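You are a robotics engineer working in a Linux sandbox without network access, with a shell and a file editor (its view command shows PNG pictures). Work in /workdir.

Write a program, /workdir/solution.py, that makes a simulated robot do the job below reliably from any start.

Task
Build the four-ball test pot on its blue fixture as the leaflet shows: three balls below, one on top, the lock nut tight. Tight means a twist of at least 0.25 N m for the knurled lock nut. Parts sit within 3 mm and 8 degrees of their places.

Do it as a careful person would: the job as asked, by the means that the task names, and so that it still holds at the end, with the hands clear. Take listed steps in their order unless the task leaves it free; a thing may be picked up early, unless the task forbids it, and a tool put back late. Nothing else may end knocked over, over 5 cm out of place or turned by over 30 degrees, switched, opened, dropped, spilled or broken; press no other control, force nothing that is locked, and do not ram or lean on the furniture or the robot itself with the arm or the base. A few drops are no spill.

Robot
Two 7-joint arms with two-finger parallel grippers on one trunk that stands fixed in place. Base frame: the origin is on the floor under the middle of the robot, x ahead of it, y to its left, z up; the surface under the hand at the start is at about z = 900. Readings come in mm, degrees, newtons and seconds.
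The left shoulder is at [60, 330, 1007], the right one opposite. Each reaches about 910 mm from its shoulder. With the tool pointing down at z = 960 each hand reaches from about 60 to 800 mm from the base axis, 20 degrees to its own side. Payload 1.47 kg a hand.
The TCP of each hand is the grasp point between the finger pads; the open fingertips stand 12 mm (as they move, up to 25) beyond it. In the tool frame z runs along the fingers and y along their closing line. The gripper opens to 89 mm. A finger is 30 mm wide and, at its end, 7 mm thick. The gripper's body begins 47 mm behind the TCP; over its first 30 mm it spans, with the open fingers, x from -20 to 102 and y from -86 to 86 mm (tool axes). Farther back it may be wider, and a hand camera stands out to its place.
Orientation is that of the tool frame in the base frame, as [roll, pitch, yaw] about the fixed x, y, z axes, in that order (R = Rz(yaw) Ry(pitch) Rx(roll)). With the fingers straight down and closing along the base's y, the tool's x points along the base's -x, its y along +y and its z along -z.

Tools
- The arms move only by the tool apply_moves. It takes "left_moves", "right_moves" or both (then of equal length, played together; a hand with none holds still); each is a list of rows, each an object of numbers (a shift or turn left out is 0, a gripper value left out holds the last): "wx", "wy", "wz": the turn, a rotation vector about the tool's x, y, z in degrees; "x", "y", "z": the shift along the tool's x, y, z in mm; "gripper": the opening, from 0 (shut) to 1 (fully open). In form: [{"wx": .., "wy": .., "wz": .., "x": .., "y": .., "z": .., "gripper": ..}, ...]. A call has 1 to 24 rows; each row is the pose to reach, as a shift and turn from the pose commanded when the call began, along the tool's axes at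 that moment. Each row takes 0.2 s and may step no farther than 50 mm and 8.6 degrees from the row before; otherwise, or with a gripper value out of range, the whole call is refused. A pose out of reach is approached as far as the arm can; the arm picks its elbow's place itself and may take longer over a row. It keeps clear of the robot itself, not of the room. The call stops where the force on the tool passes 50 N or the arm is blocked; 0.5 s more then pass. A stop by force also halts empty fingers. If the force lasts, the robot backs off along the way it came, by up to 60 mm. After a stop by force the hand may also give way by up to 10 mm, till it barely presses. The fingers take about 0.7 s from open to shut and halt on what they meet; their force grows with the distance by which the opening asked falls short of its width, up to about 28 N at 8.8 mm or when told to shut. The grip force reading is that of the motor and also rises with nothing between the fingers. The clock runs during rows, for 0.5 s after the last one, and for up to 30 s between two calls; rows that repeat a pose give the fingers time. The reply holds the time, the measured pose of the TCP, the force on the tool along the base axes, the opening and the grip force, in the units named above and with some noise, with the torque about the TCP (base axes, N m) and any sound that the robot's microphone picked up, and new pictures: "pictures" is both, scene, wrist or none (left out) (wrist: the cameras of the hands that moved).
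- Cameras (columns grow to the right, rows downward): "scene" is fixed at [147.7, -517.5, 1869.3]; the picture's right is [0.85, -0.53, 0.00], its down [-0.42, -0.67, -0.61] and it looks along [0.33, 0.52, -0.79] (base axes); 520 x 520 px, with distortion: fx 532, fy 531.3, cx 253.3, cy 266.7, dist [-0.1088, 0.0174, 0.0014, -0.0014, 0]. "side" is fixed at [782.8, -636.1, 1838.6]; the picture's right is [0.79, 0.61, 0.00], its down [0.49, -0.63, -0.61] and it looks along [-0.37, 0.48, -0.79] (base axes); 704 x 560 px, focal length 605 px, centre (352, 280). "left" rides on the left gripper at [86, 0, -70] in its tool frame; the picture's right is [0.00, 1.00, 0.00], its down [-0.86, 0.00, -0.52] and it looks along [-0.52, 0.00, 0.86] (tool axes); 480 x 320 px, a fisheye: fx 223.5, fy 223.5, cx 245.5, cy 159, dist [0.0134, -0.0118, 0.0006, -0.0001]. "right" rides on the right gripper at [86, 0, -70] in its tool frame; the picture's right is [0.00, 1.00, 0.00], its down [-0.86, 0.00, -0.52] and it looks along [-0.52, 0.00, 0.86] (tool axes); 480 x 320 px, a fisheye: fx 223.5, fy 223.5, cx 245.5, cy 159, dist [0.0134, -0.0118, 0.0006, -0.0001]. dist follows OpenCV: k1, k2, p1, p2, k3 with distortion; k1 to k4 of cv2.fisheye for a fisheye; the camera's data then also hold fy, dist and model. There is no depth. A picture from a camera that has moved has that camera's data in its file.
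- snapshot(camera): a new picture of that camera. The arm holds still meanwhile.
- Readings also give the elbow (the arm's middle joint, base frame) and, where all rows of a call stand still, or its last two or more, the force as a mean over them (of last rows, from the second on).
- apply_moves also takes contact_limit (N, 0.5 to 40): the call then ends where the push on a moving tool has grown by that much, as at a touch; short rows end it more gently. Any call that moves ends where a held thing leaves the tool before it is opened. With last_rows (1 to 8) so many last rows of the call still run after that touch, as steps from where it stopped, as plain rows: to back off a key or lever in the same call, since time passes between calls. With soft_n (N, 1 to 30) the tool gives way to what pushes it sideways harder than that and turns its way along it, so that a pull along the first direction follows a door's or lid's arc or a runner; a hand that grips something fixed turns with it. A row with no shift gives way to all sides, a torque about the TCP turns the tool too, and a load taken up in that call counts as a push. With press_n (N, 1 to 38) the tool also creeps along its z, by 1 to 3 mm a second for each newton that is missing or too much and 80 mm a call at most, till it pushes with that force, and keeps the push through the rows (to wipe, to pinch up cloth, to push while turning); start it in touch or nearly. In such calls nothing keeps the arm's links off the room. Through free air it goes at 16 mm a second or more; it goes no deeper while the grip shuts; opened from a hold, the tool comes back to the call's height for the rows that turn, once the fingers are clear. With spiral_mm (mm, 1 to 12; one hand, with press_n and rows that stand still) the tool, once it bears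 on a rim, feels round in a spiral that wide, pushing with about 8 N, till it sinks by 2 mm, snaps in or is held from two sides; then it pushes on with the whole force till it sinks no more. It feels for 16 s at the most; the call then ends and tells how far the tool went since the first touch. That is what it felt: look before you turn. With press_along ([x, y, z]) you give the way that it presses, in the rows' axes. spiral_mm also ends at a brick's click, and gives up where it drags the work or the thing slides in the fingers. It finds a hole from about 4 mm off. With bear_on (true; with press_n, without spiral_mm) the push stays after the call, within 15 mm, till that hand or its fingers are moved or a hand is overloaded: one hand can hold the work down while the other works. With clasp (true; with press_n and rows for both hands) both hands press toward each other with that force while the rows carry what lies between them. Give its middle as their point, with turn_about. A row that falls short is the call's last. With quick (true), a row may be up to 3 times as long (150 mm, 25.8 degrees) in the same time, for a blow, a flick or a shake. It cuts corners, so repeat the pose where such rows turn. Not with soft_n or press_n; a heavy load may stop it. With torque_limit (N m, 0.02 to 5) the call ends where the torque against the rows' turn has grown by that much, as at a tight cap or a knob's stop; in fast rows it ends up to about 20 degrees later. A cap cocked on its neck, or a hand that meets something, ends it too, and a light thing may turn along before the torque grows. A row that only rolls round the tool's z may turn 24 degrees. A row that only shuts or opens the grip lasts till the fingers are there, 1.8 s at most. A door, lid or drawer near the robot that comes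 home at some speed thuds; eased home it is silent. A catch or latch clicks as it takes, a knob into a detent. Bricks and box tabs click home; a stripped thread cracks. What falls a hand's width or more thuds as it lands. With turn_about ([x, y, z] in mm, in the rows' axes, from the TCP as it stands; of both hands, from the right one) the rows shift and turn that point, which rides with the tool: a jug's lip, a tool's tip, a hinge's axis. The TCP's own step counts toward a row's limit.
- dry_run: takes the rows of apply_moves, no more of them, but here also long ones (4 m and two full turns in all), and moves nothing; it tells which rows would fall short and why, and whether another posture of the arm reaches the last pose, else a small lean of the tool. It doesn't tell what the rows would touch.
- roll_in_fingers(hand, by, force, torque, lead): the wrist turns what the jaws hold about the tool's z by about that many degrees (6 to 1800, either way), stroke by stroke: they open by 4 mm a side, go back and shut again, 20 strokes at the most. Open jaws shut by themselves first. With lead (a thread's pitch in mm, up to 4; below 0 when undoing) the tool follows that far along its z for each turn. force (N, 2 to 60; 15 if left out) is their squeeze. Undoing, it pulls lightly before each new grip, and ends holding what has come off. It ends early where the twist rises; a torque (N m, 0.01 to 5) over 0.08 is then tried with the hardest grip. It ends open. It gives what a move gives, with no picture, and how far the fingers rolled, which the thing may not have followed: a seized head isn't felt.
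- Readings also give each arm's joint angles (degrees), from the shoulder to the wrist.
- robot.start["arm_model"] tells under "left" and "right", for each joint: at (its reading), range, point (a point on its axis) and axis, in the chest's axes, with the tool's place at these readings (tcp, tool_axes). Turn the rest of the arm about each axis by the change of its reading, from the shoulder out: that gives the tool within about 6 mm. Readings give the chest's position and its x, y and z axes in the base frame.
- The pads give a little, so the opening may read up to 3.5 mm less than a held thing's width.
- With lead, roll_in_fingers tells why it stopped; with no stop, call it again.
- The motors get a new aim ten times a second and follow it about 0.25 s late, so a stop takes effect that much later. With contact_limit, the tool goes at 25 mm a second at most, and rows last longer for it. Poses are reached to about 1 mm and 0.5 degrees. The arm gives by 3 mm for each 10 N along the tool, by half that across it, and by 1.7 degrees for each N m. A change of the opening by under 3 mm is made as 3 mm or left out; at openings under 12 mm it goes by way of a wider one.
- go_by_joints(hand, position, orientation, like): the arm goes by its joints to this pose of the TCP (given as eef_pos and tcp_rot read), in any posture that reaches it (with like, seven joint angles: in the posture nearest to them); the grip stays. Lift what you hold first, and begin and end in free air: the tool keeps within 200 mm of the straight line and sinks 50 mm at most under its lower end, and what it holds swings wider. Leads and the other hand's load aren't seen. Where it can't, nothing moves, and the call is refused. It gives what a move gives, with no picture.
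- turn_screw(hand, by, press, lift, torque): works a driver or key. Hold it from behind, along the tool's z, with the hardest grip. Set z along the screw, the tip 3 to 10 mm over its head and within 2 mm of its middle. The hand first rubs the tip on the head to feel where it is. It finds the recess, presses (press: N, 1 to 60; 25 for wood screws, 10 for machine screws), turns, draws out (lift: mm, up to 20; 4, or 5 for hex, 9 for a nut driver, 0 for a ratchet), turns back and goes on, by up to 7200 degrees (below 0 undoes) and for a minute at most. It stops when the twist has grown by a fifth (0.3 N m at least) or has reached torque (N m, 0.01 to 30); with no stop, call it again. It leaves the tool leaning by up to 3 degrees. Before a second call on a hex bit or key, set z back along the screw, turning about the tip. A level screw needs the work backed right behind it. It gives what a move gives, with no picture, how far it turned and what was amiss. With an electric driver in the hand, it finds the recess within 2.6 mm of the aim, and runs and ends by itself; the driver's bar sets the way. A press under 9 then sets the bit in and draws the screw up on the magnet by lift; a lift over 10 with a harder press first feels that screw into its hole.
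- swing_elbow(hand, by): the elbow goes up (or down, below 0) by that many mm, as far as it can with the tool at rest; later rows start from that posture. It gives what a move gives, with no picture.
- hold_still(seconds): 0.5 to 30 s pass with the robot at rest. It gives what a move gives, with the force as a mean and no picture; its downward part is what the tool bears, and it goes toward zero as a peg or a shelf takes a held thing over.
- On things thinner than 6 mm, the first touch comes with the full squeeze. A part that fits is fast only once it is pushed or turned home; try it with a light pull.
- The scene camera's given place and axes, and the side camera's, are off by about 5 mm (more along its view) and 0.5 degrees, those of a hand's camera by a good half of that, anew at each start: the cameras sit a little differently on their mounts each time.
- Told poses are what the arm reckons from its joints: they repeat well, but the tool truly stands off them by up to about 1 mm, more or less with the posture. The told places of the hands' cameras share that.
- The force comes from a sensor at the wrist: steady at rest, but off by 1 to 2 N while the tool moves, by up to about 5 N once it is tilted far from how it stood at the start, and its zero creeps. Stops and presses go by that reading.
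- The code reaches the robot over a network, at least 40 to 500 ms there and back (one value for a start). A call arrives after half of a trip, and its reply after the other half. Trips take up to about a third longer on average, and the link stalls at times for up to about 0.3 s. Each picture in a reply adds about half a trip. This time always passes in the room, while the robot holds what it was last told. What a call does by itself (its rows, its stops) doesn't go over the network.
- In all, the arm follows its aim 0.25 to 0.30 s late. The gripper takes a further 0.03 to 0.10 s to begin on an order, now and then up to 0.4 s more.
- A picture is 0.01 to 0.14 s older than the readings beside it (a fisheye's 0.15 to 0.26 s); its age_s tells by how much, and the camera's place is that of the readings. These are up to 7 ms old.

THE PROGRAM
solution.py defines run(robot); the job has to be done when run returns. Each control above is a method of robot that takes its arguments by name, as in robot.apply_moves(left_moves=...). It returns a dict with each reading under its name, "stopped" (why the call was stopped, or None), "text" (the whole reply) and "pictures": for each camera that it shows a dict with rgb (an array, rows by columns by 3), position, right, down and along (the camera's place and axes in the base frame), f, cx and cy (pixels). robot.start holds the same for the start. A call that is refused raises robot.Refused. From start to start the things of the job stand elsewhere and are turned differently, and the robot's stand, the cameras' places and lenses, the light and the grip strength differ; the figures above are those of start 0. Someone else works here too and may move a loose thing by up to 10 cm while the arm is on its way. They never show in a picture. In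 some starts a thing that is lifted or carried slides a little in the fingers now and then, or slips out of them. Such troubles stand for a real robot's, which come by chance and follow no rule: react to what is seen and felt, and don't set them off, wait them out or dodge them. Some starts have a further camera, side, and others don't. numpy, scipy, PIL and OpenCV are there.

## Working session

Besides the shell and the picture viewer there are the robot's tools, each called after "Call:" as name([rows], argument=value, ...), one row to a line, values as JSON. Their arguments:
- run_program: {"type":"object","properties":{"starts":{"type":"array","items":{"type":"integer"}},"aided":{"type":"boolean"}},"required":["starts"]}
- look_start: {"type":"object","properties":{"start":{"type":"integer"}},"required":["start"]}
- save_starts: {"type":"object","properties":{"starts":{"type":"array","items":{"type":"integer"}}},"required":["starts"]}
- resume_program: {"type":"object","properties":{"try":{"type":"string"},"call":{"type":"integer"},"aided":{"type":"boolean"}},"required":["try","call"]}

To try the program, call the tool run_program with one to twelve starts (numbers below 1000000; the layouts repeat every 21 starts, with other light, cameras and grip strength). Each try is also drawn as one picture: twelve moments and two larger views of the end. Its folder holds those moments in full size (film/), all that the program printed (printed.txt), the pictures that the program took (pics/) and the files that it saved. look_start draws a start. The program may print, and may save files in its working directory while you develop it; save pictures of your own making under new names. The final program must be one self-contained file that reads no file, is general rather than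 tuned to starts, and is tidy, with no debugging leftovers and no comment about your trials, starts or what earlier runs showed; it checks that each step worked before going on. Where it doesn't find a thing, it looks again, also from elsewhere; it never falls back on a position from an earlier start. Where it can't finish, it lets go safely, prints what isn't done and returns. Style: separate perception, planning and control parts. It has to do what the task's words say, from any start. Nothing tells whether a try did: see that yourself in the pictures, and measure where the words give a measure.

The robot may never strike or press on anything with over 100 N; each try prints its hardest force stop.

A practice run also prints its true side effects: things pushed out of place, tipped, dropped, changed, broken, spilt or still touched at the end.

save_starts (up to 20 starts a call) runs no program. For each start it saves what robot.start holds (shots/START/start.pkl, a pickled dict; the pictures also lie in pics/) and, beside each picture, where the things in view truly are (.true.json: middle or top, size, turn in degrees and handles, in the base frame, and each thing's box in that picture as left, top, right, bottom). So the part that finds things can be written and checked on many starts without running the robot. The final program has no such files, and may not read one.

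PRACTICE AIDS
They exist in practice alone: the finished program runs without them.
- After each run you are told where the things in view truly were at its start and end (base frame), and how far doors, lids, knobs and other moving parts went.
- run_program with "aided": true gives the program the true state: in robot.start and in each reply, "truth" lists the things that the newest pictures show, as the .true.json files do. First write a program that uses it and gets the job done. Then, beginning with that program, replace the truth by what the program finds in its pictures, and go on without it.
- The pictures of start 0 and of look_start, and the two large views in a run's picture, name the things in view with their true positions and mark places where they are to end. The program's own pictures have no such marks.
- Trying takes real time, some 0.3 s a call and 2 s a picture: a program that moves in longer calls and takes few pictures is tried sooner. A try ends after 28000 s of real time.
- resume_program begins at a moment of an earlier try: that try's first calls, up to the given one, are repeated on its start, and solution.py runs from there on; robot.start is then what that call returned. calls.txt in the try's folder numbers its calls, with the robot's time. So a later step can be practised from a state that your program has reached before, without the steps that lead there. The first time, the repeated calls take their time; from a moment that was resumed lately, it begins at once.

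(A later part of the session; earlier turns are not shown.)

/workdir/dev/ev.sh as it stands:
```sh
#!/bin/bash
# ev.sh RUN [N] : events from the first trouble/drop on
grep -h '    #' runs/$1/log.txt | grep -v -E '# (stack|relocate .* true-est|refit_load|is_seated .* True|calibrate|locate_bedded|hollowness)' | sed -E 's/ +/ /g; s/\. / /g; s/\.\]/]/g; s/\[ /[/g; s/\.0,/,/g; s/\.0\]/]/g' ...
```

```bash
cd /workdir && cat src/f_plan.py src/g_grasp.py
```

```text
# ======================================================================================
# Planning
# ======================================================================================

class Trouble(Exception):
    """A step went otherwise than planned; at is where a new look may tell more."""

    def __init__(self, message, at=None):
        super().__init__(message)
        self.at = at


def hand_frame(at, azimuth, lean=0.0):
    """The tool pointing down with its camera side toward azimuth, and its fingers leaning that way."""
    return Frame(np.array(at, float), turn_z(azimuth) @ np.diag([1.0, -1.0, -1.0]) @ turn_y(lean))


def hand_angles(tool):
    """The azimuth and lean of a tool frame."""
    azimuth = heading(tool.axes[:, 1]) + 90
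    return azimuth, float(np.degrees(np.arctan2(tool.axes[:, 2] @ toward(azimuth), -tool.axes[2, 2])))


class Kinematics:
    """One arm's joints, from the model that the robot gives."""

    MAX_TWIST = 150.0       # how far the camera side may turn from pointing away from the shoulder
    LEAST_BEND = 35.0       # of the elbow

    def __init__(self, start, hand):
        model = start["arm_model"][hand]
        chest = Frame(np.array(start["chest position"], float), np.array(start["chest axes"], float).T)
        self.rest, self.limits = np.array(model["at"]), np.array(model["range"])
        self.points, self.axes = chest.place(model["point"]), np.array(model["axis"]) @ chest.axes.T
        self.axes /= np.linalg.norm(self.axes, axis=1, keepdims=True)
        self.tcp = chest.place(model["tcp"])
        self.tool_axes = Rotation.from_matrix(chest.axes @ np.array(model["tool_axes"]).T).as_matrix()
        self.shoulder, self.sense = self.points[0], np.sign(self.axes[0, 2])

    def outward(self, at):
        return heading(np.asarray(at)[:2] - self.shoulder[:2])

    def twist(self, tool):
        return wrap(hand_angles(tool)[0] - self.outward(tool.at))

    def forward(self, joints):
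        """For rows of joint angles: TCPs, tool axes, and a point and the direction of each joint's axis."""
        turn, shift = np.tile(np.eye(3), (len(joints), 1, 1)), np.zeros((len(joints), 3))
        points, axes = [], []
        for i in range(7):
            points.append(turn @ self.points[i] + shift)
            axes.append(turn @ self.axes[i])
            turn = turn @ Rotation.from_rotvec(np.outer(joints[:, i] - self.rest[i], self.axes[i]), degrees=True).as_matrix()
            shift = points[-1] - turn @ self.points[i]
        return turn @ self.tcp + shift, turn @ self.tool_axes, np.stack(points, 1), np.stack(axes, 1)

    def inverse(self, tools):
        """Elbow-up joint angles for these tool frames, and which of them are reached."""
        at, axes = np.array([tool.at for tool in tools]), np.array([tool.axes for tool in tools])
        twists = np.array([self.twist(tool) for tool in tools])
        joints = np.tile([0, 15, 0, 90, 0, 70, 0.0], (len(tools), 1))
        joints[:, 0], joints[:, 6] = [self.sense * self.outward(p) for p in at], -self.sense * twists
        for step in range(32):
            tcp, turned, points, pivots = self.forward(joints)
            miss = np.hstack([(at - tcp) / 300, Rotation.from_matrix(axes @ turned.transpose(0, 2, 1)).as_rotvec()])
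            effect = np.concatenate([np.cross(pivots, tcp[:, None] - points) / 300, pivots], 2)
            upright = np.diag([0, 0, 3e-3, 0, 1e-3, 0, 0]) * (step < 22)
            change = np.linalg.solve(effect @ effect.transpose(0, 2, 1) + upright + 1e-3 * np.eye(7),
                                     effect @ miss[..., None] - (np.radians(joints) @ upright)[..., None])
            joints = np.clip(joints + np.clip(np.degrees(change[..., 0]), -15, 15), *(self.limits + (6, -6)).T)
            joints[:, 3] = np.clip(joints[:, 3], self.LEAST_BEND, 158)
        return joints, (np.linalg.norm(miss, axis=1) < 1e-3) & (np.abs(twists) <= self.MAX_TWIST) & (joints[:, 5] > 8)

    def between(self, start, goal, pace=40.0, turn_pace=8.0):
        """Tool frames along the straight way, turning the way round that the wrist allows."""
        (_, lean0), (_, lean1) = hand_angles(start), hand_angles(goal)
        azimuth0, azimuth1 = (self.outward(tool.at) + self.twist(tool) for tool in (start, goal))
        if abs(wrap(azimuth1 - azimuth0)) < 15:
            azimuth1 = azimuth0 + wrap(azimuth1 - azimuth0)
        count = max(np.linalg.norm(goal.at - start.at) / pace, np.hypot(azimuth1 - azimuth0, lean1 - lean0) / turn_pace)
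        return [hand_frame(start.at + share * (goal.at - start.at), azimuth0 + share * (azimuth1 - azimuth0),
                           lean0 + share * (lean1 - lean0))
                for share in np.linspace(0, 1, int(np.ceil(max(count, 1))) + 1)[1:]]

    def swing(self, joints0, joints1):
        """Tool frames along the way that the joints take from one posture to another."""
        count = int(np.abs(np.subtract(joints1, joints0))[:6].max() / 1.5 + abs(joints1[6] - joints0[6]) / 12) + 2
        tcp, axes, _, _ = self.forward(np.linspace(joints0, joints1, count))
        return [Frame(at, turned) for at, turned in zip(tcp, axes)]


def box_skin(box, spacing):
    grids = [np.linspace(a, b, int(np.ceil((b - a) / spacing)) + 1) for a, b in zip(box[0::2], box[1::2])]
    points = np.array(list(product(*grids)))
    return points[np.any((points == box[0::2]) | (points == box[1::2]), axis=1)]


@lru_cache(maxsize=None)
def hand_skin(gap):
    """Points on the hand in the tool frame, and the room that each needs beyond the asked margin."""
    skins = [box_skin(box, 5 if i < 2 else 10 if i < 8 else 24) for i, box in enumerate(hand_boxes(gap))]
    return np.vstack(skins), np.concatenate([np.full(len(skin), 0 if i < 4 else 5) for i, skin in enumerate(skins)])


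def clearance(scene, tools, gap, load=None, skip=(), table=True):
    """For each tool frame, the least room between the hand with its load and the things on the table."""
    points, extra = hand_skin(round(gap))
    if load:
        held = load.hold.place(skin(load.kind))
        points, extra = np.vstack([points, held]), np.concatenate([extra, np.zeros(len(held))])
    placed = np.array([tool.place(points) for tool in tools])
    room = scene.distance(placed, skip)
    if table:
        room = np.minimum(room, placed[..., 2] - TABLE_Z)
    return (room - extra).min(1)


def arm_is_clear(scene, kinematics, joints):
    """For rows of joint angles: whether wrist and forearm keep off the leaflet."""
    _, _, points, _ = kinematics.forward(joints)
    return scene.distance(np.linspace(points[:, 5], points[:, 3], 8)).min(0) > 70


def first_feasible(scene, kinematics, tools, gap, margin, wanted=lambda tool: True):
    """The first of these tool frames that the arm reaches with room to spare, or None."""
    for first in range(0, len(tools), 60):
        batch = tools[first:first + 60]
        joints, reached = kinematics.inverse(batch)
        for tool, good in zip(batch, reached & arm_is_clear(scene, kinematics, joints)):
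            if good and wanted(tool) and clearance(scene, [tool], gap)[0] > margin:
                return tool
    return None


def plan_view(scene, kinematics, target, azimuth, distance, floor, strict=1.0, slant=0.0):
    """A tool frame from which the open hand's camera sees the target, from about this far and this slant.

    The camera side points toward azimuth as nearly as strict asks; the TCP stays above floor.
    """
    options = []
    for turn, lean, down, side, far in product((0, -25, 25, -50, 50, -90, 90), (0, 15, 30, 45), (-20, -5, 8),
                                               (0, -20, 20), (1, 1.25, 1.6, 2)):
        tool = hand_frame((0, 0, 0), azimuth + turn, lean)
        ray = tool.axes @ Rotation.from_euler("xy", (side, -CAMERA_LEAN - down), degrees=True).apply((0, 0, 1))
        tool = tool.shifted(target - far * distance * ray - tool.axes @ CAMERA_AT)
        askew = abs(np.degrees(np.arccos(-ray[2])) - slant)
        if tool.at[2] >= floor:
            options.append((strict * abs(turn) + 100 * (far - 1) + askew + 0.3 * abs(side) + 0.5 * lean, tool))
    tools = [tool for _, tool in sorted(options, key=lambda option: option[0])]
    bare = replace(scene, loose=[], built=[], fixture=None, board=None)
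    return first_feasible(scene, kinematics, tools, FULL_GAP, 20, lambda tool: bare.in_sight(tool.place(CAMERA_AT), target))


def plan_rise(kinematics, tool, height):
    """The tool frame this much higher, leaned as far as it takes for the arm to reach it; or None."""
    azimuth, lean = hand_angles(tool)
    tools = [hand_frame(tool.raised(height).at, azimuth, lean + more) for more in (0, 5, -5, 10, -10, 15, -15, 22, -22)]
    return next(compress(tools, kinematics.inverse(tools)[1]), None)


def plan_route(scene, kinematics, start, joints, goal, gap, load=None):
    """Legs (tool frame, joint angles or None for a straight line) from start to goal, as low as is safe."""
    ends = clearance(scene, [start, goal], gap, load)
    far = start.distance(goal) > 90 or Rotation.from_matrix(start.axes.T @ goal.axes).magnitude() > np.radians(25)
    by_joints = far and load is None

    def backed_off(tool, height, pull):
        rise = max(height - tool.at[2], 0)
        return tool.shifted(np.array([0, 0, rise]) - pull * max(rise, 40) * toward(kinematics.outward(tool.at)))

    def line_is_free(a, b, need):
        tools = kinematics.between(a, b, 12.0)
        return clearance(scene, tools, gap, load).min() >= need and kinematics.inverse(tools[::3] + [b])[1].all()

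    lowest, highest = sorted((start.at[2], goal.at[2]))
    heights = [lowest] + [highest + lift for lift in (0, 20, 45, 80, 130, 200, 270)]
    for height, pull0, pull1 in sorted(product(heights, (0, 0.6, 2), (0, 0.6, 2)), key=lambda way: way[0] + 70 * sum(way[1:])):
        up, over = backed_off(start, height, pull0), backed_off(goal, height, pull1)
        need = 22 if by_joints else 12 if far else min(8, ends.min() - 1)
        (_, posture), reached = kinematics.inverse([up, over])
        if not reached[1] or not (reached[0] or np.allclose(up.at, start.at)):
            continue
        if by_joints:
            before = joints if np.allclose(up.at, start.at) else posture_near(kinematics, joints, up)
            if clearance(scene, kinematics.swing(before, posture), gap).min() < need:
                continue
        elif not line_is_free(up, over, need):
            continue
        legs = [(start, up, min(8, ends[0] - 1)), (over, goal, min(8, ends[1] - 1))]
        if all(np.allclose(a.at, b.at) or line_is_free(a, b, room) for a, b, room in legs):
            route = [(up, None)] if not np.allclose(up.at, start.at) else []
            route.append((over, posture if by_joints else None))
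            return route + ([(goal, None)] if not np.allclose(over.at, goal.at) else [])
    raise Trouble("no free way for the hand")


def posture_near(kinematics, joints, tool):
    """About the posture that the arm has after going straight from these joint angles to the tool frame."""
    joints = np.array([joints], float)
    for _ in range(12):
        tcp, turned, points, pivots = kinematics.forward(joints)
        miss = np.hstack([(tool.at - tcp[0]) / 300, Rotation.from_matrix(tool.axes @ turned[0].T).as_rotvec()])
        effect = np.hstack([np.cross(pivots[0], tcp[0] - points[0]) / 300, pivots[0]])
        joints += np.degrees(np.linalg.solve(effect @ effect.T + 1e-3 * np.eye(7), effect @ miss)).clip(-8, 8)
    return joints[0]


HOVER = 30.0            # how far above a grasp the hand stops to look, at least
NUDGE_GAP = 38.0
SEAT_LEANS = (0, 5, 10)
LEAST_LEAN, MOST_LEAN = -40, 50     # beyond these the camera or the hand's body meets the table


@dataclass
class Grasp:
    """A way to take a part: with which hand, how it will sit in the fingers, and how wide they open."""
    hand: str
    load: Load
    axes: np.ndarray    # of the part's frame as it lies; a round part's are turned to suit the hand
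    gap: float
    cost: float

    def tool(self, frame):
        return self.load.tool_for(Frame(frame.at, self.axes))

    def hover(self, frame):
        return self.tool(frame).raised(headroom(self.load, self.tool(frame)))


def fingertip_corners(gap):
    return corners((-FINGER_HALF_WIDTH, FINGER_HALF_WIDTH, 0, 0, fingertip(gap), fingertip(gap)))[::4]


def headroom(load, tool):
    """How far the fingers have to rise from this grip to be well clear of the part."""
    top, tips = tool.carry(load.hold).place(skin(load.kind, False)), tool.place(fingertip_corners(2 * load.kind.radius))
    return max(HOVER, top[:, 2].max() - tips[:, 2].min() + 12)


def planned_load(kind, lean, offset=0, spin=0, edge=None):
    """An upright part between leaning fingers; their ends cross its axis at the height edge, offset along their width.

    Without edge, their lowest corner is at the part's grip height.
    """
    if edge is None:
        edge = kind.grip_height + (FINGER_HALF_WIDTH + offset) * np.sin(np.radians(lean))
    tool = hand_frame((0, 0, 0), 0, lean)
    tool = tool.shifted(np.array([0, 0, edge]) - tool.axes @ (offset, 0, fingertip(2 * kind.radius)))
    return Load(kind, tool.inverse().carry(Frame.level(0, 0, 0, spin)), lean)


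def resting(load, at, azimuth):
    """The load's frame when a hand with this azimuth has set it down with its middle over this place."""
    item = Item(load.kind, hand_frame((0, 0, 0), azimuth, load.lean).carry(load.hold))
    return item.frame.shifted(at - (*item.middle[:2], item.frame.place(skin(load.kind))[:, 2].min()))


def reachable(scene, kinematics, *series):
    """For lists of tool frames of equal length: at which indices the arm reaches all of them."""
    joints, reached = kinematics.inverse([tool for tools in series for tool in tools])
    return (reached & arm_is_clear(scene, kinematics, joints)).reshape(len(series), -1).all(0)


def room_for(scene, grasp, item):
    """The least room round the open hand on its way down to the part, and the same with the table aside."""
    tool, hover = grasp.tool(item.frame), grasp.hover(item.frame)
    skip = [item] * (item.kind is not POT)
    return (clearance(scene, [tool.raised(2), tool.raised(12), hover], grasp.gap, skip=skip).min(),
            clearance(scene, [tool.raised(2), hover], grasp.gap, skip=skip, table=False).min())


def times_failed(scene, tool):
    return sum(tool.distance(other) < 25 and abs(tool.axes[:, 1] @ other.axes[:, 1]) > 0.9 for other in scene.failures)


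def plan_grasps(scene, hand, kinematics, item, lean):
    """For an upright part: the grasps with this lean that the arm reaches and that leave room, the best first."""
    kind, outward, options = item.kind, kinematics.outward(item.frame.at), []
    azimuths = item.frame.yaw + np.array([0, 180, -20, 20, -40, 40, 160, 200, 140, 220]) if kind is POT else outward + np.arange(-135, 136, 15)
    for azimuth, offset, slack in product(azimuths, (0, -8, 8) if lean == 0 else (-9,), (18, 11)):
        yaw = item.frame.yaw if kind is POT else azimuth
        cost = 0.04 * abs(wrap(azimuth - outward)) + 0.08 * abs(wrap(azimuth - yaw)) + 0.6 * abs(offset) + (18 - slack)
        options.append(Grasp(hand, planned_load(kind, lean, offset, yaw - azimuth), turn_z(yaw), 2 * kind.radius + slack, cost))
    good = reachable(scene, kinematics, *([pose(grasp, item.frame) for grasp in options] for pose in (Grasp.tool, Grasp.hover)))
    grasps = []
    for grasp in compress(options, good):
        room, beside = room_for(scene, grasp, item)
        if room > 3:
            seen = scene.in_sight(grasp.hover(item.frame).place(CAMERA_AT), item.middle, [item])
            extra = 3 * max(9 - beside, 0) + 30 * (not seen) + 25 * times_failed(scene, grasp.tool(item.frame))
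            grasps.append(replace(grasp, cost=grasp.cost + extra))
    return sorted(grasps, key=lambda grasp: grasp.cost)


@lru_cache(maxsize=None)
def plan_holds(kind, lean, set_lean):
    """Ways to hold a part at this lean to its axis that let the hand set it down, as (cost, offset, edge)."""
    band = np.outer(np.arange(0.5, kind.outline[1][1], 0.5), (0, 0, 1)) if kind is not BALL else np.array([[0, 0, BALL_R]] * 24)
    tip, (points, extra), holds = fingertip(2 * kind.radius), hand_skin(FULL_GAP), []
    for offset, edge in product(np.arange(-12, 13, 3), np.arange(-1, kind.outline[1][1] + 2, 1.5)):
        load = replace(planned_load(kind, lean, offset, 0, edge), lean=set_lean)
        x, _, z = load.hold.place(band).T
        contact = 0.5 * np.sum((np.abs(x) < FINGER_HALF_WIDTH - 2) & (z < tip - 0.5 - 1.5 * (kind is BALL)) & (z > tip - 30))
        tool = load.tool_for(resting(load, np.zeros(3), 0))
        sunk = 1.5 - tool.place(fingertip_corners(2 * kind.radius))[:, 2].min()
        if contact >= 4 and sunk < 5 and tool.place(points[extra > 0])[:, 2].min() > 4:
            holds.append((40 / min(contact, 16) + 3 * max(sunk, 0) + 0.2 * abs(offset), offset, edge))
    return sorted(holds)


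def plan_any_grasp(scene, arms, item):
    """The best grasp with which either hand can set a part down as nearly upright as it gets, or None.

    The fingers close along a level diameter; changing the hand's lean then turns the part about that line.
    """
    kind, axis, options = item.kind, item.frame.axes[:, 2], []
    ways = [(azimuth, lean) for azimuth in heading(axis) + np.arange(0, 360, 15) for lean in range(LEAST_LEAN, MOST_LEAN + 1, 5)
            if abs(axis @ toward(azimuth + 90)) < 0.12]
    tools = [hand_frame(item.middle, *way) for way in ways]
    tools = [tool.shifted(-15 * tool.axes[:, 2]) for tool in tools]
    for hand, kinematics in arms.items():
        good = reachable(scene, kinematics, tools, [tool.raised(HOVER + 10) for tool in tools])
        for (azimuth, lean), tool in compress(zip(ways, tools), good):
            tilt = np.degrees(np.arctan2(axis @ toward(azimuth), axis[2]))
            axes = turn_z(azimuth) @ turn_y(tilt)
            spin = heading(item.frame.axes[:, 0] @ axes) if kind is POT else 0
            effort = (0.15 * abs(lean) + 0.03 * abs(kinematics.twist(tool)) + 25 * times_failed(scene, tool)
                      + 0.02 * np.linalg.norm(tool.at - kinematics.shoulder))
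            for rest, penalty in ((0, 0), (5, 6), (-5, 6), (10, 15), (-10, 15), (90, 80), (-90, 80)):
                set_lean = wrap(5 * round(tilt / 5) + lean - rest)
                if LEAST_LEAN <= set_lean <= MOST_LEAN and abs(rest) < abs(tilt) + 15:
                    for cost, offset, edge in plan_holds(kind, wrap(set_lean + rest), set_lean):
                        options.append((cost + effort + penalty + 0.05 * abs(set_lean), hand, axes @ turn_z(spin),
                                        (tilt + lean, offset, spin, edge), set_lean))
    return first_with_room(scene, arms, item, sorted(options, key=lambda option: option[0]))


def first_with_room(scene, arms, item, options):
    """Of plan_any_grasp's options, the first that the arm reaches and that leaves the most room that can be had."""
    width = 2 * item.kind.radius
    for slack, margin in ((16, 3.0), (10, 2.5), (7, 1.2)):
        tips = np.vstack([box_skin(box, 5) for box in hand_boxes(width + slack)[:2]])
        for first in range(0, len(options), 200):
            grasps = [Grasp(hand, replace(planned_load(item.kind, *hold), lean=lean), axes, width + slack, cost)
                      for cost, hand, axes, hold, lean in options[first:first + 200]]
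            placed = np.array([grasp.tool(item.frame).place(tips) for grasp in grasps])
            room = np.minimum(scene.distance(placed, [item] * (item.kind is not POT)), placed[..., 2] - TABLE_Z + 1.5).min(1)
            for grasp in compress(grasps, room > margin):
                tools = [grasp.tool(item.frame)], [grasp.hover(item.frame)]
                if room_for(scene, grasp, item)[0] > margin - 1 and reachable(scene, arms[grasp.hand], *tools)[0]:
                    return grasp
    return None


def plan_setting(scene, kinematics, load, frames, above):
    """The first of these frames of the load at which the hand can set it down, coming from so far above; or None."""
    tools = [load.tool_for(frame) for frame in frames]
    for frame, tool in compress(zip(frames, tools), reachable(scene, kinematics, tools, [tool.raised(above) for tool in tools])):
        if clearance(scene, [tool, tool.raised(above)], 2 * load.kind.radius + 12, load, table=False).min() > 8:
            return frame
    return None


def azimuths_at(kinematics, at):
    return [kinematics.outward(at) + turn for turn in sorted(range(-135, 136, 15), key=abs)]


def seat_setting(scene, kinematics, load, step, fixture):
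    """plan_setting for a step's seat."""
    at = fixture.place(step.seat) + (0, 0, step.drop)
    frames = [Frame(at, turn_z(yaw)) for yaw in ([fixture.yaw] if step.kind is POT else azimuths_at(kinematics, at))]
    return plan_setting(replace(scene, built=[], fixture=None), kinematics, load, frames, step.approach)


def plan_direct(scene, arms, item, step):
    """The best grasp with which one hand brings the part to its seat, or None."""
    rest, best = replace(scene, loose=[other for other in scene.loose if other is not item]), None
    for lean, (hand, kinematics) in product(SEAT_LEANS, arms.items()):
        extra = 2.0 * lean + 0.01 * np.linalg.norm(item.frame.at - kinematics.shoulder)
        if best and best.cost < extra:
            continue
        for grasp in plan_grasps(scene, hand, kinematics, item, lean)[:12 if item.kind is POT else 2]:
            if seat_setting(rest, kinematics, grasp.load, step, scene.fixture):
                if not best or grasp.cost + extra < best.cost:
                    best = replace(grasp, cost=grasp.cost + extra)
                break
    return best


def plan_spot(scene, arms, hand, load, near, step=None):
    """A free place on the table where the hand can set its load down, and from which it gets to the step's seat."""
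    spots = np.array([(x, y, TABLE_Z) for x in np.arange(340, 721, 20.0) for y in np.arange(-360, 361, 20.0)])
    room = scene.distance(spots + (0, 0, 5)) - load.kind.radius
    stretch = np.max([np.linalg.norm(spots - kinematics.shoulder, axis=1) for kinematics in arms.values()], axis=0)
    cost = np.linalg.norm(spots - near, axis=1) + 4 * np.maximum(60 - room, 0) + 2 * np.maximum(stretch - 660, 0)
    fallback = None
    for at in spots[np.argsort(cost)][room[np.argsort(cost)] > 20][:60]:
        frames = [resting(load, at, azimuth) for azimuth in azimuths_at(arms[hand], at)]
        for some in (frames[i:i + 2] for i in range(0, len(frames), 2)) if load.kind is POT else (frames,):
            frame = plan_setting(scene, arms[hand], load, some, HOVER + 10)
            if frame:
                item, fallback = Item(load.kind, frame), fallback or frame
                if not step or frame.tilt > 3 or plan_direct(replace(scene, loose=scene.loose + [item]), arms, item, step):
                    return frame
    if not fallback:
        raise Trouble(f"no free place for the {load.kind.name}")
    return fallback


def plan_turning(scene, kinematics, item):
    """Tool frames (above, at) for upright fingers round a part on the fixture, or None."""
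    load, at = planned_load(item.kind, 0), item.frame.at
    frames = [Frame(at, turn_z(azimuth)) for azimuth in azimuths_at(kinematics, at)]
    frame = plan_setting(replace(scene, built=[], fixture=None), kinematics, load, frames, 0)
    above = frame and plan_rise(kinematics, load.tool_for(frame), headroom(load, load.tool_for(frame)))
    return (above, load.tool_for(frame)) if above else None


def plan_nudge(scene, kinematics, seat, lean):
    """Tool frames (above, round, pushed) with which one open finger pushes the seated chuck back from its lean; or None."""
    for turn, side, slope in sorted(product((0, -15, 15, -30, 30, -45, 45), (90, -90), (0, 5, 10, 20, 30)),
                                    key=lambda way: abs(way[0]) + way[2]):
        around = planned_load(CHUCK, slope).tool_for(Frame(seat + (0, 0, 4 - 0.2 * slope), turn_z(heading(lean) + turn + side)))
        tools = around.raised(HOVER + 5), around, around.shifted(-(NUDGE_GAP / 2 - CHUCK.radius + 1) * toward(heading(lean) + turn))
        if reachable(scene, kinematics, *([tool] for tool in tools))[0]:
            return tools
    return None


def plan_touch(scene, kinematics, at, azimuth):
    """A tool frame that has the shut fingertips at this point, or None."""
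    tools = [hand_frame(at, azimuth + turn, lean) for lean in (0, 5, 10, 15) for turn in (0, -45, 45, -90, 90)]
    tools = [tool.shifted(-fingertip(0) * tool.axes[:, 2]) for tool in tools]
    good = reachable(scene, kinematics, tools, [tool.raised(15) for tool in tools])
    return next(compress(tools, good), None)


def plan_ball_seat(fixture, bedded):
    """The step for the next lower ball: clear of those in the cup, and near one of the leaflet's three places."""
    angles = np.arange(-180, 180, 3.0)
    seats = TRIO_R * toward(angles) + (0, 0, TRIO_Z)
    room = np.min([np.linalg.norm(fixture.place(seats) - ball.at, axis=1) for ball in bedded] + [0 * angles + 13.6], axis=0)
    off = np.abs(wrap(np.subtract.outer(angles, TRIO_ANGLES))).min(1)
    return replace(LOWER_BALL, seat=tuple(seats[np.argmax(room - 0.005 * off)]))


def trio_error(fixture, bedded):
    """By how much the three lower balls are turned from the leaflet's places."""
    feet = fixture.local([ball.at for ball in bedded])
    thrice = [toward(3 * (heading(foot) - TRIO_ANGLES[0])) for foot in feet - feet.mean(0)]
    return heading(np.sum(thrice, axis=0)) / 3
```

```bash
cd /workdir && cat src/h_control.py src/i_job.py
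```

```text
# ======================================================================================
# Control
# ======================================================================================

class Slip(Trouble):
    """The load has left the fingers."""


class Arm:
    """One arm with its gripper and camera; the only place where the robot is called."""

    def __init__(self, robot, hand):
        self.robot, self.hand = robot, hand
        self.kinematics = Kinematics(robot.start, hand)
        self.mount = np.zeros(6)
        self.load = None
        self.aim = None
        self._read(robot.start)

    def _read(self, reply):
        """Keeps the readings.  Rows count from the pose last asked, which the measured one only scatters round."""
        reading = lambda name: reply[f"{self.hand}_{name}"]
        measured = Rotation.from_euler("xyz", reading("tcp_rot"), degrees=True)
        self.tool = Frame(np.array(reading("eef_pos"), float), measured.as_matrix())
        aim = self.aim or self.tool
        near = not reply["stopped"] and np.linalg.norm(aim.at - self.tool.at) < 2
        aligned = (measured.inv() * Rotation.from_matrix(aim.axes)).magnitude() < np.radians(0.8)
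        self.aim = Frame((aim.at + self.tool.at) / 2 if near else self.tool.at, aim.axes if aligned else self.tool.axes)
        self.gap, self.joints = reading("finger_gap"), np.array(reading("joint angles"))
        self.force, self.moment = np.array(reading("wrist_force")), np.array(reading("moment"))
        return reply

    def _call(self, name, **arguments):
        try:
            return self._read(getattr(self.robot, name)(**arguments))
        except self.robot.Refused as refusal:
            raise Trouble(f"{name} was refused: {refusal}") from None

    def _rows(self, rows, **options):
        return self._call("apply_moves", **{f"{self.hand}_moves": rows}, **options)

    def follow(self, tools, **options):
        """Goes through these tool frames; tells whether something stopped the hand."""
        while tools:
            aim, rows = self.aim, []
            for tool in tools[:20]:
                turn = Rotation.from_matrix(aim.axes.T @ tool.axes).as_rotvec(degrees=True)
                rows.append(dict(zip(("x", "y", "z", "wx", "wy", "wz"), map(float, (*aim.local(tool.at), *turn)))))
            self.aim, tools = tools[len(rows) - 1], tools[len(rows):]
            stopped = self._rows(rows, **options)["stopped"]
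            if self.load:
                self.check_grip()
            if stopped:
                return True
        return False

    def line(self, goal, pace=40.0):
        """A straight move through free air."""
        for _ in range(3):
            if self.follow(self.kinematics.between(self.aim, goal, pace)):
                raise Trouble("the hand was stopped on its way", self.tool.at)
            if np.linalg.norm(self.tool.at - goal.at) < 3.5:
                return
        raise Trouble("the hand fell short")

    def feel(self, goal, limit=3.0, pace=3.0):
        """A slow straight move that ends at a touch; tells whether it touched."""
        return self.follow(self.kinematics.between(self.aim, goal, pace), contact_limit=limit)

    def swing(self, goal, posture):
        """A move by the joints, which also brings the elbow back up."""
        orientation = Rotation.from_matrix(goal.axes).as_euler("xyz", degrees=True)
        self.aim = goal
        reply = self._call("go_by_joints", hand=self.hand, position=goal.at.tolist(), orientation=orientation.tolist(),
                           like=posture.tolist())
        if reply["stopped"]:
            raise Trouble("the hand was stopped on its way", self.tool.at)

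    def travel(self, scene, goal):
        for tool, posture in plan_route(scene, self.kinematics, self.aim, self.joints, goal, self.gap, self.load):
            if posture is None:
                self.line(tool, 30.0 if self.load else 45.0)
            else:
                self.swing(tool, posture)

    def set_gap(self, gap):
        self._rows([{"gripper": float(np.clip(gap / FULL_GAP, 0, 1))}])

    def look(self):
        picture = self.robot.snapshot(camera=self.hand)["pictures"][self.hand]
        return View(picture, self.hand, self.tool, self.gap, self.mount)

    def rise(self, height):
        goal = plan_rise(self.kinematics, self.aim, height)
        if goal:
            self.line(goal)

    def grip(self, load):
        """Shuts the fingers on a part and checks by their gap that they have it."""
        width = 2 * load.kind.radius
        self.set_gap(width - 10 if width > 25 else 0)
        if not -4.5 < self.gap - width < 2.5:
            self.set_gap(width + 12)
            raise Trouble(f"the fingers did not get the {load.kind.name}", self.tool.at)
        self.load = load

    def check_grip(self):
        if self.gap < 2 * self.load.kind.radius - 5:
            kind = self.load.kind
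            self.release()
            raise Slip(f"the {kind.name} has slipped from the fingers", self.tool.at)

    def release(self):
        kind, self.load = self.load.kind, None
        self.set_gap(2 * kind.radius + (8 if kind is BALL else 12))

    def set_down(self):
        """Lowers the load till something bears it, and lets go."""
        self.feel(self.aim.raised(TABLE_Z - self.aim.at[2]))
        self.release()
        self.rise(60)

    def press(self, force, spiral=None):
        """Pushes straight down; with spiral, feels round that far for the way in."""
        options = {"spiral_mm": spiral} if spiral else {}
        self._rows([{}] * 5, press_n=force, press_along=(-self.aim.axes[2]).tolist(), **options)
        self.check_grip()

    def roll(self, turn, **options):
        """Turns what is between the fingers, clockwise from above; tells how far, and whether the twist was reached."""
        reply = self._call("roll_in_fingers", hand=self.hand, by=float(turn), **options)
        return reply["fingers rolled"], "torque" in (reply["stopped"] or "")


# ======================================================================================
# The job
# ======================================================================================

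SIDE = {"left": 1, "right": -1}
MOST_TROUBLES = 30


class Workshop:
    """The two arms and what they know of the table: looking for things, taking them and setting them down."""

    def __init__(self, robot):
        self.arms = {hand: Arm(robot, hand) for hand in HANDS}
        self.kinematics = {hand: arm.kinematics for hand, arm in self.arms.items()}
        self.arm = self.arms[HANDS[0]]      # the one at work
        self.parked = set()
        self.scene = Scene()
        self.fixtures = {}                  # the fixture's frame as each arm reckons it
        self.doubts = []                    # places that need a new look
        self.unsteady = set()               # kinds that may have come to rest in any attitude
        self.sweeps = 0
        self.first_views = [View(picture, hand, self.arms[hand].tool, self.arms[hand].gap, self.arms[hand].mount)
                            for hand, picture in robot.start["pictures"].items() if hand in HANDS]

    # ---- hands ----

    def park(self, hand):
        if hand not in self.parked:
            self.arms[hand].travel(self.scene, hand_frame((300, 450 * SIDE[hand], 1150), 0))
            self.parked.add(hand)

    def call_up(self, hand):
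        """The arm, with the other one out of its way."""
        for other in HANDS:
            if other != hand:
                self.park(other)
        self.parked.discard(hand)
        self.arm = self.arms[hand]
        return self.arm

    def arms_for(self, at):
        """The arms, the handier for this place first."""
        return sorted(self.arms.values(), key=lambda arm: np.linalg.norm(at - arm.kinematics.shoulder) - 90 * (arm is self.arm))

    # ---- looking ----

    def look_at(self, hand, target, azimuth, distance, floor, strict=1.0, slant=0.0):
        """A view of the target as a list, empty if the arm can't get one."""
        tool = plan_view(self.scene, self.kinematics[hand], np.asarray(target, float), azimuth, distance, floor, strict, slant)
        if not tool:
            return []
        arm = self.call_up(hand)
        arm.travel(self.scene, tool)
        return [arm.look()]

    def sweep(self):
        """Views of the whole table, each time from other places."""
        views, self.first_views = self.first_views, []
        aside, azimuth = 50 * min(self.sweeps, 1) * toward(130 * self.sweeps), (0, 40, -40)[self.sweeps % 3]
        self.sweeps += 1
        for hand in HANDS:
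            arm = self.call_up(hand)
            arm.travel(self.scene, hand_frame((520, 120 * SIDE[hand], 1200), 0, 58))
            arm.set_gap(FULL_GAP)
            views.append(arm.look())
            if not self.fixtures:
                score, leaflet = search_leaflet(views)
                self.scene.leaflet = leaflet if score > 0.45 else self.scene.leaflet
            for x, y in ((380, 90), (380, 330), (580, 330), (780, 330), (780, 90), (580, 90)):
                views += self.look_at(hand, aside + (x, y * SIDE[hand], TABLE_Z), azimuth, 250, TABLE_Z + 140)
        return views

    def survey(self):
        """Finds the fixture, sets the cameras right by it, and finds the parts."""
        scene, views = self.scene, self.sweep()
        score, fixture = search_fixture(views)
        if score < 0.3:
            raise Trouble("the blue fixture was not found")
        scene.fixture, middle, fixtures = fixture, fixture.place((26, 0, PLATE_H)), {}
        for hand in reversed(HANDS):
            for turn in (-110, 0, 110):
                views += self.look_at(hand, middle, self.kinematics[hand].outward(middle) + turn * SIDE[hand], 170, TABLE_Z + 90)
            own = views_of([view for view in views if view.hand == hand], middle, 7)
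            self.arms[hand].mount[:], fixtures[hand] = calibrate(own, fixture)
        scene.fixture, self.fixtures = fixtures[self.arms_for(middle)[0].hand], fixtures
        score, board = search_board(views)
        scene.board = board if score > 0.4 else None
        self.take_stock(views, WORK_AREA, trust=True)

    def look_around(self, at, reach=150):
        """Looks over the table round this place and puts right what is known of it."""
        if self.arm.tool.at[2] < TABLE_Z + 120:
            self.arm.rise(55)
        arm, views = self.arms_for(at)[0], []
        outward = arm.kinematics.outward(at)
        self.call_up(arm.hand).set_gap(FULL_GAP)
        for shift in np.vstack([np.zeros(3), 0.6 * reach * toward(outward + np.array([45, 135, 225, 315]))]):
            views += self.look_at(arm.hand, (*(at + shift)[:2], TABLE_Z), outward, 220, TABLE_Z + 120, 0.3)
        self.take_stock(views, (at[:2] - reach, at[:2] + reach))

    def look_closely(self, at):
        """Near, slanting views of this place from three sides."""
        hand, views = self.arms_for(at)[0].hand, []
        for turn in (-90, 0, 90):
            views += self.look_at(hand, at, self.kinematics[hand].outward(at) + turn, 150, at[2] + 65, 0.5, 30)
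        return views

    def take_stock(self, views, area, trust=False):
        """Brings the loose things in this area up to date; with trust, plain balls on the table need no close look."""
        scene = self.scene
        scene.loose = stock_of_parts(views, scene, area)
        for kind in TURNED_PARTS:
            if scene.missing(kind) or kind in self.unsteady:
                self.find_fallen(views, kind, widened(area))
        for votes, ball in locate_balls(views, scene, widened(area))[:scene.missing(BALL) + 3] if scene.missing(BALL) else ():
            if scene.missing(BALL) and votes > 0.15:
                if not (trust and votes > 0.36 and ball.frame.at[2] == TABLE_Z):
                    ball = confirm_ball(self.look_closely(ball.middle), scene, ball)
                scene.loose += [ball] if ball else []

    def find_fallen(self, views, kind, area):
        """Looks for a part that may rest in any attitude, and on anything."""
        rest = replace(self.scene, loose=[item for item in self.scene.loose if item.kind is not kind])
        fits = [fit_fallen(views_of(views, at, 3), rest, kind, at) for at in spot_fallen(views, rest, kind, area)]
        for score, item in sorted(fits, key=lambda fit: -fit[0])[:2]:
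            near = self.look_closely(item.middle) if score > 0.13 else []
            if near:
                score, item = fit_fallen(near, rest, kind, item.middle)
                if score > 0.2:
                    self.scene.loose = rest.loose + [item]
                    self.unsteady.discard(kind)
                    return

    def look_at_stack(self):
        """A view straight down on the last part that was put on the fixture."""
        step = STEPS[len(self.scene.built) - 1]
        top = self.scene.fixture.place((35 * (step.kind is POT), 0, step.entry))
        for arm in self.arms_for(top):
            azimuth = hand_angles(arm.tool)[0] if arm.tool.distance(self.scene.fixture) < 100 else arm.kinematics.outward(top)
            for view in self.look_at(arm.hand, top, azimuth, 130, top[2] + 50, 0.5):
                return view
        raise Trouble("no camera gets a view of the fixture")

    # ---- handling ----

    def pick(self, item, grasp):
        """Takes a loose part, after a close look at it."""
        scene = self.scene
        scene.failures.append(grasp.tool(item.frame))
        arm = self.call_up(grasp.hand)
        arm.travel(scene, grasp.hover(item.frame))
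        arm.set_gap(grasp.gap)
        scene.loose.remove(item)
        frame = relocate(arm.look(), item, 8, scene.hiders(item.middle))
        if not frame:
            raise Trouble(f"the {item.kind.name} is not where it was", item.frame.at)
        self.unsteady.add(item.kind)
        if arm.feel(grasp.tool(frame)):
            raise Trouble(f"the fingers met something on their way to the {item.kind.name}", frame.at)
        arm.grip(grasp.load)
        scene.failures.pop()
        arm.line(arm.aim.raised(20 if frame.at[2] < TABLE_Z + 15 else 35), 10)
        return arm

    def put_down(self, arm, step=None):
        """Sets the load on a free piece of table, from which it can get to the step's seat."""
        load = arm.load
        frame = plan_spot(self.scene, self.kinematics, arm.hand, load, arm.tool.carry(load.hold).at, step)
        tool = load.tool_for(frame)
        arm.travel(self.scene, tool.raised(20))
        arm.feel(tool.raised(-4))
        arm.release()
        if frame.tilt > 2 * UPRIGHT:
            self.doubts.append(frame.at)
        else:
            self.unsteady.discard(load.kind)
        self.scene.loose.append(Item(load.kind, frame if frame.tilt > 2 * UPRIGHT else Frame.level(*frame.at[:2], yaw=frame.yaw)))
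        arm.rise(headroom(load, tool))

    def move_aside(self, item, step):
        grasp = plan_any_grasp(self.scene, self.kinematics, item)
        if not grasp:
            raise Trouble(f"no hand can take the {item.kind.name}", item.frame.at)
        self.put_down(self.pick(item, grasp), step)

    def touch(self, height):
        """By how much the top of the stack stands above this height over the table, felt with shut fingertips."""
        for arm in self.arms_for(self.scene.fixture.at):
            at = self.fixtures[arm.hand].place((0, 0, height))
            tool = plan_touch(self.scene, arm.kinematics, at, arm.kinematics.outward(at))
            if tool:
                self.call_up(arm.hand).set_gap(0)
                arm.travel(self.scene, tool.raised(15))
                arm.feel(tool.raised(-5), 4)
                above = arm.tool.at[2] - tool.at[2]
                arm.line(tool.raised(15))
                return above
        raise Trouble("no hand reaches the fixture")

    def straddle(self, item):
        """Brings open, upright fingers round a part on the fixture."""
        for arm in self.arms_for(item.frame.at):
            at = self.fixtures[arm.hand].place((0, 0, item.frame.at[2] - self.scene.fixture.at[2]))
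            tools = plan_turning(self.scene, arm.kinematics, Item(item.kind, Frame(at)))
            if tools:
                self.call_up(arm.hand).travel(self.scene, tools[0])
                arm.set_gap(2 * item.kind.radius + 12)
                if arm.feel(tools[1]) and arm.tool.at[2] > tools[1].at[2] + 3:
                    raise Trouble(f"the fingers met something on their way round the {item.kind.name}", at)
                return arm, tools[0]
        raise Trouble(f"no hand can turn the {item.kind.name}")


class Job(Workshop):
    """Goes through the leaflet's steps and checks each one."""

    def __init__(self, robot):
        super().__init__(robot)
        self.checked = 0        # how many of the built parts have been found to sit right
        self.bedded = []        # frames of the balls last seen in the cup
        self.turned = 0.0       # how far the lock nut has been screwed on

    def step_for(self, kind):
        return next((step for step in STEPS[len(self.scene.built):] if step.kind is kind), None)

    # ---- placing ----

    def lower(self, arm, step, frame):
        """Brings the part in the fingers over its seat and feels it down to this frame."""
        arm.travel(self.scene, arm.load.tool_for(frame).raised(step.approach))
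        if step.kind is not BALL:
            arm.load = refit_load(arm.look(), arm.load)
        goal = arm.load.tool_for(frame)
        arm.feel(goal if step.kind is BALL else goal.raised(-3))
        for spiral in () if step.kind is BALL else (None, 3):
            if arm.tool.at[2] > goal.at[2] + 2:
                arm.press(8, spiral)
        if arm.tool.at[2] > goal.at[2] + (6 if step.kind is BALL else 2.5):
            arm.line(goal.raised(step.approach), 10)
            raise Trouble(f"the {step.kind.name} does not go home", frame.at)
        arm.release()

    def seat(self, arm, step):
        """Puts the part in the fingers in its seat.  If it slips out right above that, the check will tell."""
        load = arm.load
        frame = seat_setting(self.scene, arm.kinematics, load, step, self.fixtures[arm.hand])
        if not frame:
            raise Trouble(f"the hand can't bring the {step.kind.name} to its seat")
        try:
            self.lower(arm, step, frame)
        except Slip:
            if arm.tool.carry(load.hold).distance(frame) > 25:
                raise
        self.scene.built.append(Item(step.kind, frame.raised(-step.drop)))
        self.unsteady.discard(step.kind)
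        if step.kind is NUT:
            self.turned = 0.0
        arm.rise(headroom(load, arm.tool))

    def fetch(self, step):
        """Takes the step's part to its seat, or as far toward it as one grasp can."""
        items = [item for item in self.scene.loose if item.kind is step.kind]
        if not items:
            self.take_stock(self.sweep(), WORK_AREA)
            if all(item.kind is not step.kind for item in self.scene.loose):
                raise Trouble(f"the {step.kind.name} was not found")
            return
        if step is LOWER_BALL:
            step = plan_ball_seat(self.scene.fixture, self.bedded)
        options = [(plan_direct(self.scene, self.kinematics, item, step), item) for item in items]
        grasp, item = min(options, key=lambda option: option[0].cost if option[0] else np.inf)
        if grasp:
            self.seat(self.pick(item, grasp), step)
        else:
            self.move_aside(item, step)

    # ---- finishing and checking ----

    def count_lower_balls(self):
        """Looks into the cup and books the balls that lie there; tells how far a full set is turned from its places."""
        view, built = self.look_at_stack(), self.scene.built
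        self.bedded = locate_bedded(view, self.fixtures[view.hand])[:len(TRIO_ANGLES)]
        booked = len(built)
        built[STEPS.index(LOWER_BALL):] = [Item(BALL, frame) for frame in self.bedded]
        if len(built) < booked:
            raise Trouble("a ball is missing from the cup", self.scene.fixture.at)
        return trio_error(self.fixtures[view.hand], self.bedded) if len(self.bedded) == len(TRIO_ANGLES) else None

    def check_lower_balls(self):
        """Once three balls lie in the cup, beds them and turns them to their places."""
        if self.count_lower_balls() is None:
            return True
        for _ in range(4):
            if self.touch(TRIO_Z + BALL.height) > 2.5:
                return False
            error = self.count_lower_balls()
            if abs(error) < 10:
                break
            arm, above = self.straddle(next(item for item in self.scene.built if item.kind is CUP))
            arm.roll(error, force=10)
            arm.line(above)
        return True

    def is_in_place(self, lift=0.0):
        """Whether a look shows the last part in its seat, or so far above it."""
        *beneath, item = self.scene.built
        return is_seated(self.look_at_stack(), Item(item.kind, item.frame.raised(lift)), beneath)

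    def tighten(self):
        """Screws the lock nut down till it takes the full twist without turning; takes it off again if it binds early."""
        standing = max(STEPS[len(self.scene.built) - 1].drop - self.turned * PITCH / 360, 0)
        if not self.is_in_place(standing):
            return False
        arm, above = self.straddle(Item(NUT, self.scene.built[-1].frame.raised(max(standing, 2))))
        for _ in range(6):
            turned, tight = arm.roll(720, force=30, torque=TIGHT, lead=PITCH)
            self.turned += turned
            if tight and turned < 45:
                break
        home = tight and self.turned > NUT_TURN - 340
        if not home:
            arm.roll(-min(self.turned + 360, 1800), force=60, lead=-PITCH)
            arm.set_gap(2 * NUT.radius + 12)
        arm.line(above)
        return home and self.is_in_place()

    def check_chuck(self):
        """The chuck has play in the nut's neck: where it leans far off the axis, a finger pushes it back."""
        for pushes_left in (2, 1, 0):
            views = self.look_closely(self.scene.built[-1].middle)
            arm, seat = self.arm, self.fixtures[self.arm.hand].place(STEPS[-1].seat)
            chuck = locate_chuck(views, seat)
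            if not chuck:
                return False
            off = (chuck.middle - seat)[:2]
            tools = plan_nudge(self.scene, arm.kinematics, seat, off) if pushes_left and np.linalg.norm(off) > CHUCK_PLAY else None
            if not tools:
                return True
            above, around, pushed = tools
            arm.travel(self.scene, above)
            arm.set_gap(NUDGE_GAP)
            if not arm.feel(around):
                arm.feel(pushed, 2, 1.5)
                arm.line(around, 10)
            arm.line(above, 20)

    def check(self):
        """Finishes and checks the last step; takes it back if its part is not in its place."""
        built = self.scene.built
        step = STEPS[len(built) - 1]
        if step is LOWER_BALL:
            good = self.check_lower_balls()
        elif step is TOP_BALL:
            good = abs(self.touch(step.seat[2] + BALL.height)) < 3
        elif step.kind is NUT:
            good = self.tighten()
        elif step.kind is CHUCK:
            good = self.check_chuck()
        else:
            good = self.is_in_place()
        if not good:
            self.unsteady.add(built.pop().kind)
            raise Trouble(f"the {step.kind.name} is not in its place", self.scene.fixture.at)
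        self.checked = len(built)

    # ---- the whole ----

    def advance(self):
        """Does whatever is due next."""
        scene = self.scene
        astray = [item for item in scene.loose if item.frame.at[2] > TABLE_Z + 3 or item.frame.tilt > UPRIGHT]
        if not self.fixtures:
            self.survey()
        elif self.arm.load:
            self.put_down(self.arm, self.step_for(self.arm.load.kind))
        elif self.doubts:
            self.look_around(self.doubts.pop())
        elif astray:
            item = max(astray, key=lambda item: item.middle[2])
            self.move_aside(item, self.step_for(item.kind))
        elif self.checked < len(scene.built):
            self.check()
        else:
            self.fetch(STEPS[len(scene.built)])

    def build(self):
        troubles = 0
        while self.checked < len(STEPS) and troubles < MOST_TROUBLES:
            try:
                self.advance()
            except Trouble as trouble:
                print(f"Trouble: {trouble}.")
                troubles += 1
                if trouble.at is not None and self.fixtures:
                    self.doubts.append(trouble.at)
                    if np.linalg.norm((trouble.at - self.scene.fixture.at)[:2]) < 80:
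                        self.checked = max(len(self.scene.built) - 1, 0)

    def finish(self):
        """Sets down any load, clears the hands away and reports."""
        arm = self.arm
        for action in (lambda: arm.load and self.put_down(arm), lambda: arm.load and arm.set_down(), lambda: self.park(arm.hand)):
            try:
                action()
            except Trouble as trouble:
                print(f"Trouble: {trouble}.")
        undone = [step.kind.name for step in STEPS[self.checked:]]
        print("Not done: " + ", ".join(undone) + "." if undone else "The test pot is built and its lock nut is tight.")


def run(robot):
    job = Job(robot)
    try:
        job.build()
    finally:
        job.finish()
```

```bash
cd /workdir && mv dev/hook.py dev/hook_off.py && cp -r src src_bak2 && cat src/*.py > solution.py && python3 -m py_compile solution.py && dev/ev.sh 026_start106 110 | tail -75
```

```text
 # fit_fallen ball cup near [496 141 910] s0.35 mid [500.13 141.75 916.63] T91 true [500, 142, 918]T90
 # fit_fallen ball cup near [500 121 910] s0.34 mid [500.49 140.98 917.21] T91 true [500, 142, 918]T90
 # fit_fallen ball cup near [436 -11 924] s0.15 mid [438.9 -14.31 917.75] T0 true [500, 142, 918]T90
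 # fit_fallen ball cup near [456 -7 924] s0.16 mid [445.3 -10.69 919.8 ] T154 true [500, 142, 918]T90
 # fit_fallen ball cup near [440 9 924] s0.13 mid [444 -5.83 929.36] T44 true [500, 142, 918]T90
 # fit_fallen ball cup near [500 142 917] s0.31 mid [500.15 141.55 917.63] T90 true [500, 142, 918]T90
 # AROUND [505.34 142.12 918 ] snaps 47 55 | disc[590,20,916]T0 pot[590,-12,937]T0 cup[500,142,918]T90 ball[448,52,906]T0 collar[430,-19,906]T0 nut[662,114,918]T0
@2/1 c171
 # plan_any_grasp ball cup T90 left az22 lean-40->50.0 gap52 cost31
@3/2 c201
 # is_seated ball cup False
 # TROUBLE the ball cup is not in its place [590.13 20.16 899.97]
@2/1 c203
 # locate_parts nut[662 115]
 # fit_fallen ball cup near [681 -129 924] s0.21 mid [673.58 -137.3 939.93] T95 true [590, 21, 953]T180
 # fit_fallen ball cup near [533 -149 924] s0.12 mid [522.6 -146.69 923.58] T113 true [590, 21, 953]T180
 # fit_fallen ball cup near [593 19 964] s0.28 mid [593.01 19.9 957.75] T180 true [590, 21, 953]T180
 # fit_fallen ball cup near [597 -1 964] s0.15 mid [593.76 15.48 957.75] T180 true [590, 21, 953]T180
 # fit_fallen ball cup near [497 -149 924] s0.13 mid [499.16 -149.4 933.17] T132 true [590, 21, 953]T180
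 # fit_fallen ball cup near [593 20 958] s0.28 mid [589.19 21.66 953.77] T166 true [590, 21, 953]T180
 # AROUND [590.13 20.16 899.97] snaps 60 68 | disc[590,19,916]T0 pot[590,-12,937]T0 cup[590,21,953]T180 ball[459,-92,906]T0 ball[448,52,906]T0 ball[630,-102,906]T0 ring[750,39,905]T0 collar[430,-19,90
@2/1 c221
 # plan_any_grasp None
 # TROUBLE no hand can take the ball cup [587.99 20.93 959.34]
@2/1 c221
 # locate_parts nut[662 115]
 # AROUND [587.99 20.93 959.34] snaps 68 73 | disc[590,19,916]T0 pot[590,-12,937]T0 cup[590,21,953]T180 ball[459,-92,906]T0 ball[448,52,906]T0 ball[630,-102,906]T0 ring[750,39,905]T0 collar[430,-19,90
@2/1 c232
 # plan_any_grasp None
 # TROUBLE no hand can take the ball cup [587.99 20.93 959.34]
@2/1 c232
 # locate_parts nut[661 114]
 # AROUND [587.99 20.93 959.34] snaps 73 78 | disc[590,19,916]T0 pot[590,-12,937]T0 cup[590,21,953]T180 ball[459,-92,906]T0 ball[448,52,906]T0 ball[630,-102,906]T0 ring[750,39,905]T0 collar[430,-19,90
@2/1 c243
 # plan_any_grasp None
 # TROUBLE no hand can take the ball cup [587.99 20.93 959.34]
@2/1 c243
 # locate_parts nut[661 114]
 # AROUND [587.99 20.93 959.34] snaps 78 83 | disc[590,19,916]T0 pot[590,-12,937]T0 cup[590,21,953]T180 ball[459,-92,906]T0 ball[448,52,906]T0 ball[630,-102,906]T0 ring[750,39,905]T0 collar[430,-19,90
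@2/1 c254
 # plan_any_grasp None
 # TROUBLE no hand can take the ball cup [587.99 20.93 959.34]
@2/1 c254
 # locate_parts nut[662 115]
 # AROUND [587.99 20.93 959.34] snaps 83 88 | disc[590,19,916]T0 pot[590,-12,937]T0 cup[590,21,953]T180 ball[459,-92,906]T0 ball[448,52,906]T0 ball[630,-102,906]T0 ring[750,39,905]T0 collar[430,-19,90
@2/1 c265
 # plan_any_grasp None
 # TROUBLE no hand can take the ball cup [587.99 20.93 959.34]
@2/1 c265
 # locate_parts nut[662 114]
 # AROUND [587.99 20.93 959.34] snaps 88 93 | disc[590,19,916]T0 pot[590,-12,937]T0 cup[590,21,953]T180 ball[459,-92,906]T0 ball[448,52,906]T0 ball[630,-102,906]T0 ring[750,39,905]T0 collar[430,-19,90
@2/1 c276
 # plan_any_grasp None
 # TROUBLE no hand can take the ball cup [587.99 20.93 959.34]
@2/1 c276
 # locate_parts nut[662 114]
 # AROUND [587.99 20.93 959.34] snaps 93 98 | disc[590,19,916]T0 pot[590,-12,937]T0 cup[590,21,953]T180 ball[459,-92,906]T0 ball[448,52,906]T0 ball[630,-102,906]T0 ring[750,39,905]T0 collar[430,-19,90
@2/1 c287
 # plan_any_grasp None
 # TROUBLE no hand can take the ball cup [587.99 20.93 959.34]
@2/1 c287
 # locate_parts nut[662 114]
 # AROUND [587.99 20.93 959.34] snaps 98 103 | disc[590,19,916]T0 pot[590,-12,937]T0 cup[590,21,953]T180 ball[459,-92,906]T0 ball[448,52,906]T0 ball[630,-102,906]T0 ring[750,39,905]T0 collar[430,-19,9
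@2/1 c298
 # plan_any_grasp None
 # TROUBLE no hand can take the ball cup [587.99 20.93 959.34]
@2/1 c298
 # locate_parts nut[662 115]
 # AROUND [587.99 20.93 959.34] snaps 103 108 | disc[590,19,916]T0 pot[590,-12,937]T0 cup[590,21,953]T180 ball[459,-92,906]T0 ball[448,52,906]T0 ball[630,-102,906]T0 ring[750,39,905]T0 collar[430,-19,
@2/1 c309
 # plan_any_grasp None
 # TROUBLE no hand can take the ball cup [587.99 20.93 959.34]
@2/1 c309
 # locate_parts nut[662 114]
 # AROUND [587.99 20.93 959.34] snaps 108 113 | disc[590,19,916]T0 pot[590,-12,937]T0 cup[590,21,953]T180 ball[459,-92,906]T0 ball[448,52,906]T0 ball[630,-102,906]T0 ring[750,39,905]T0 collar[430,-19,
```

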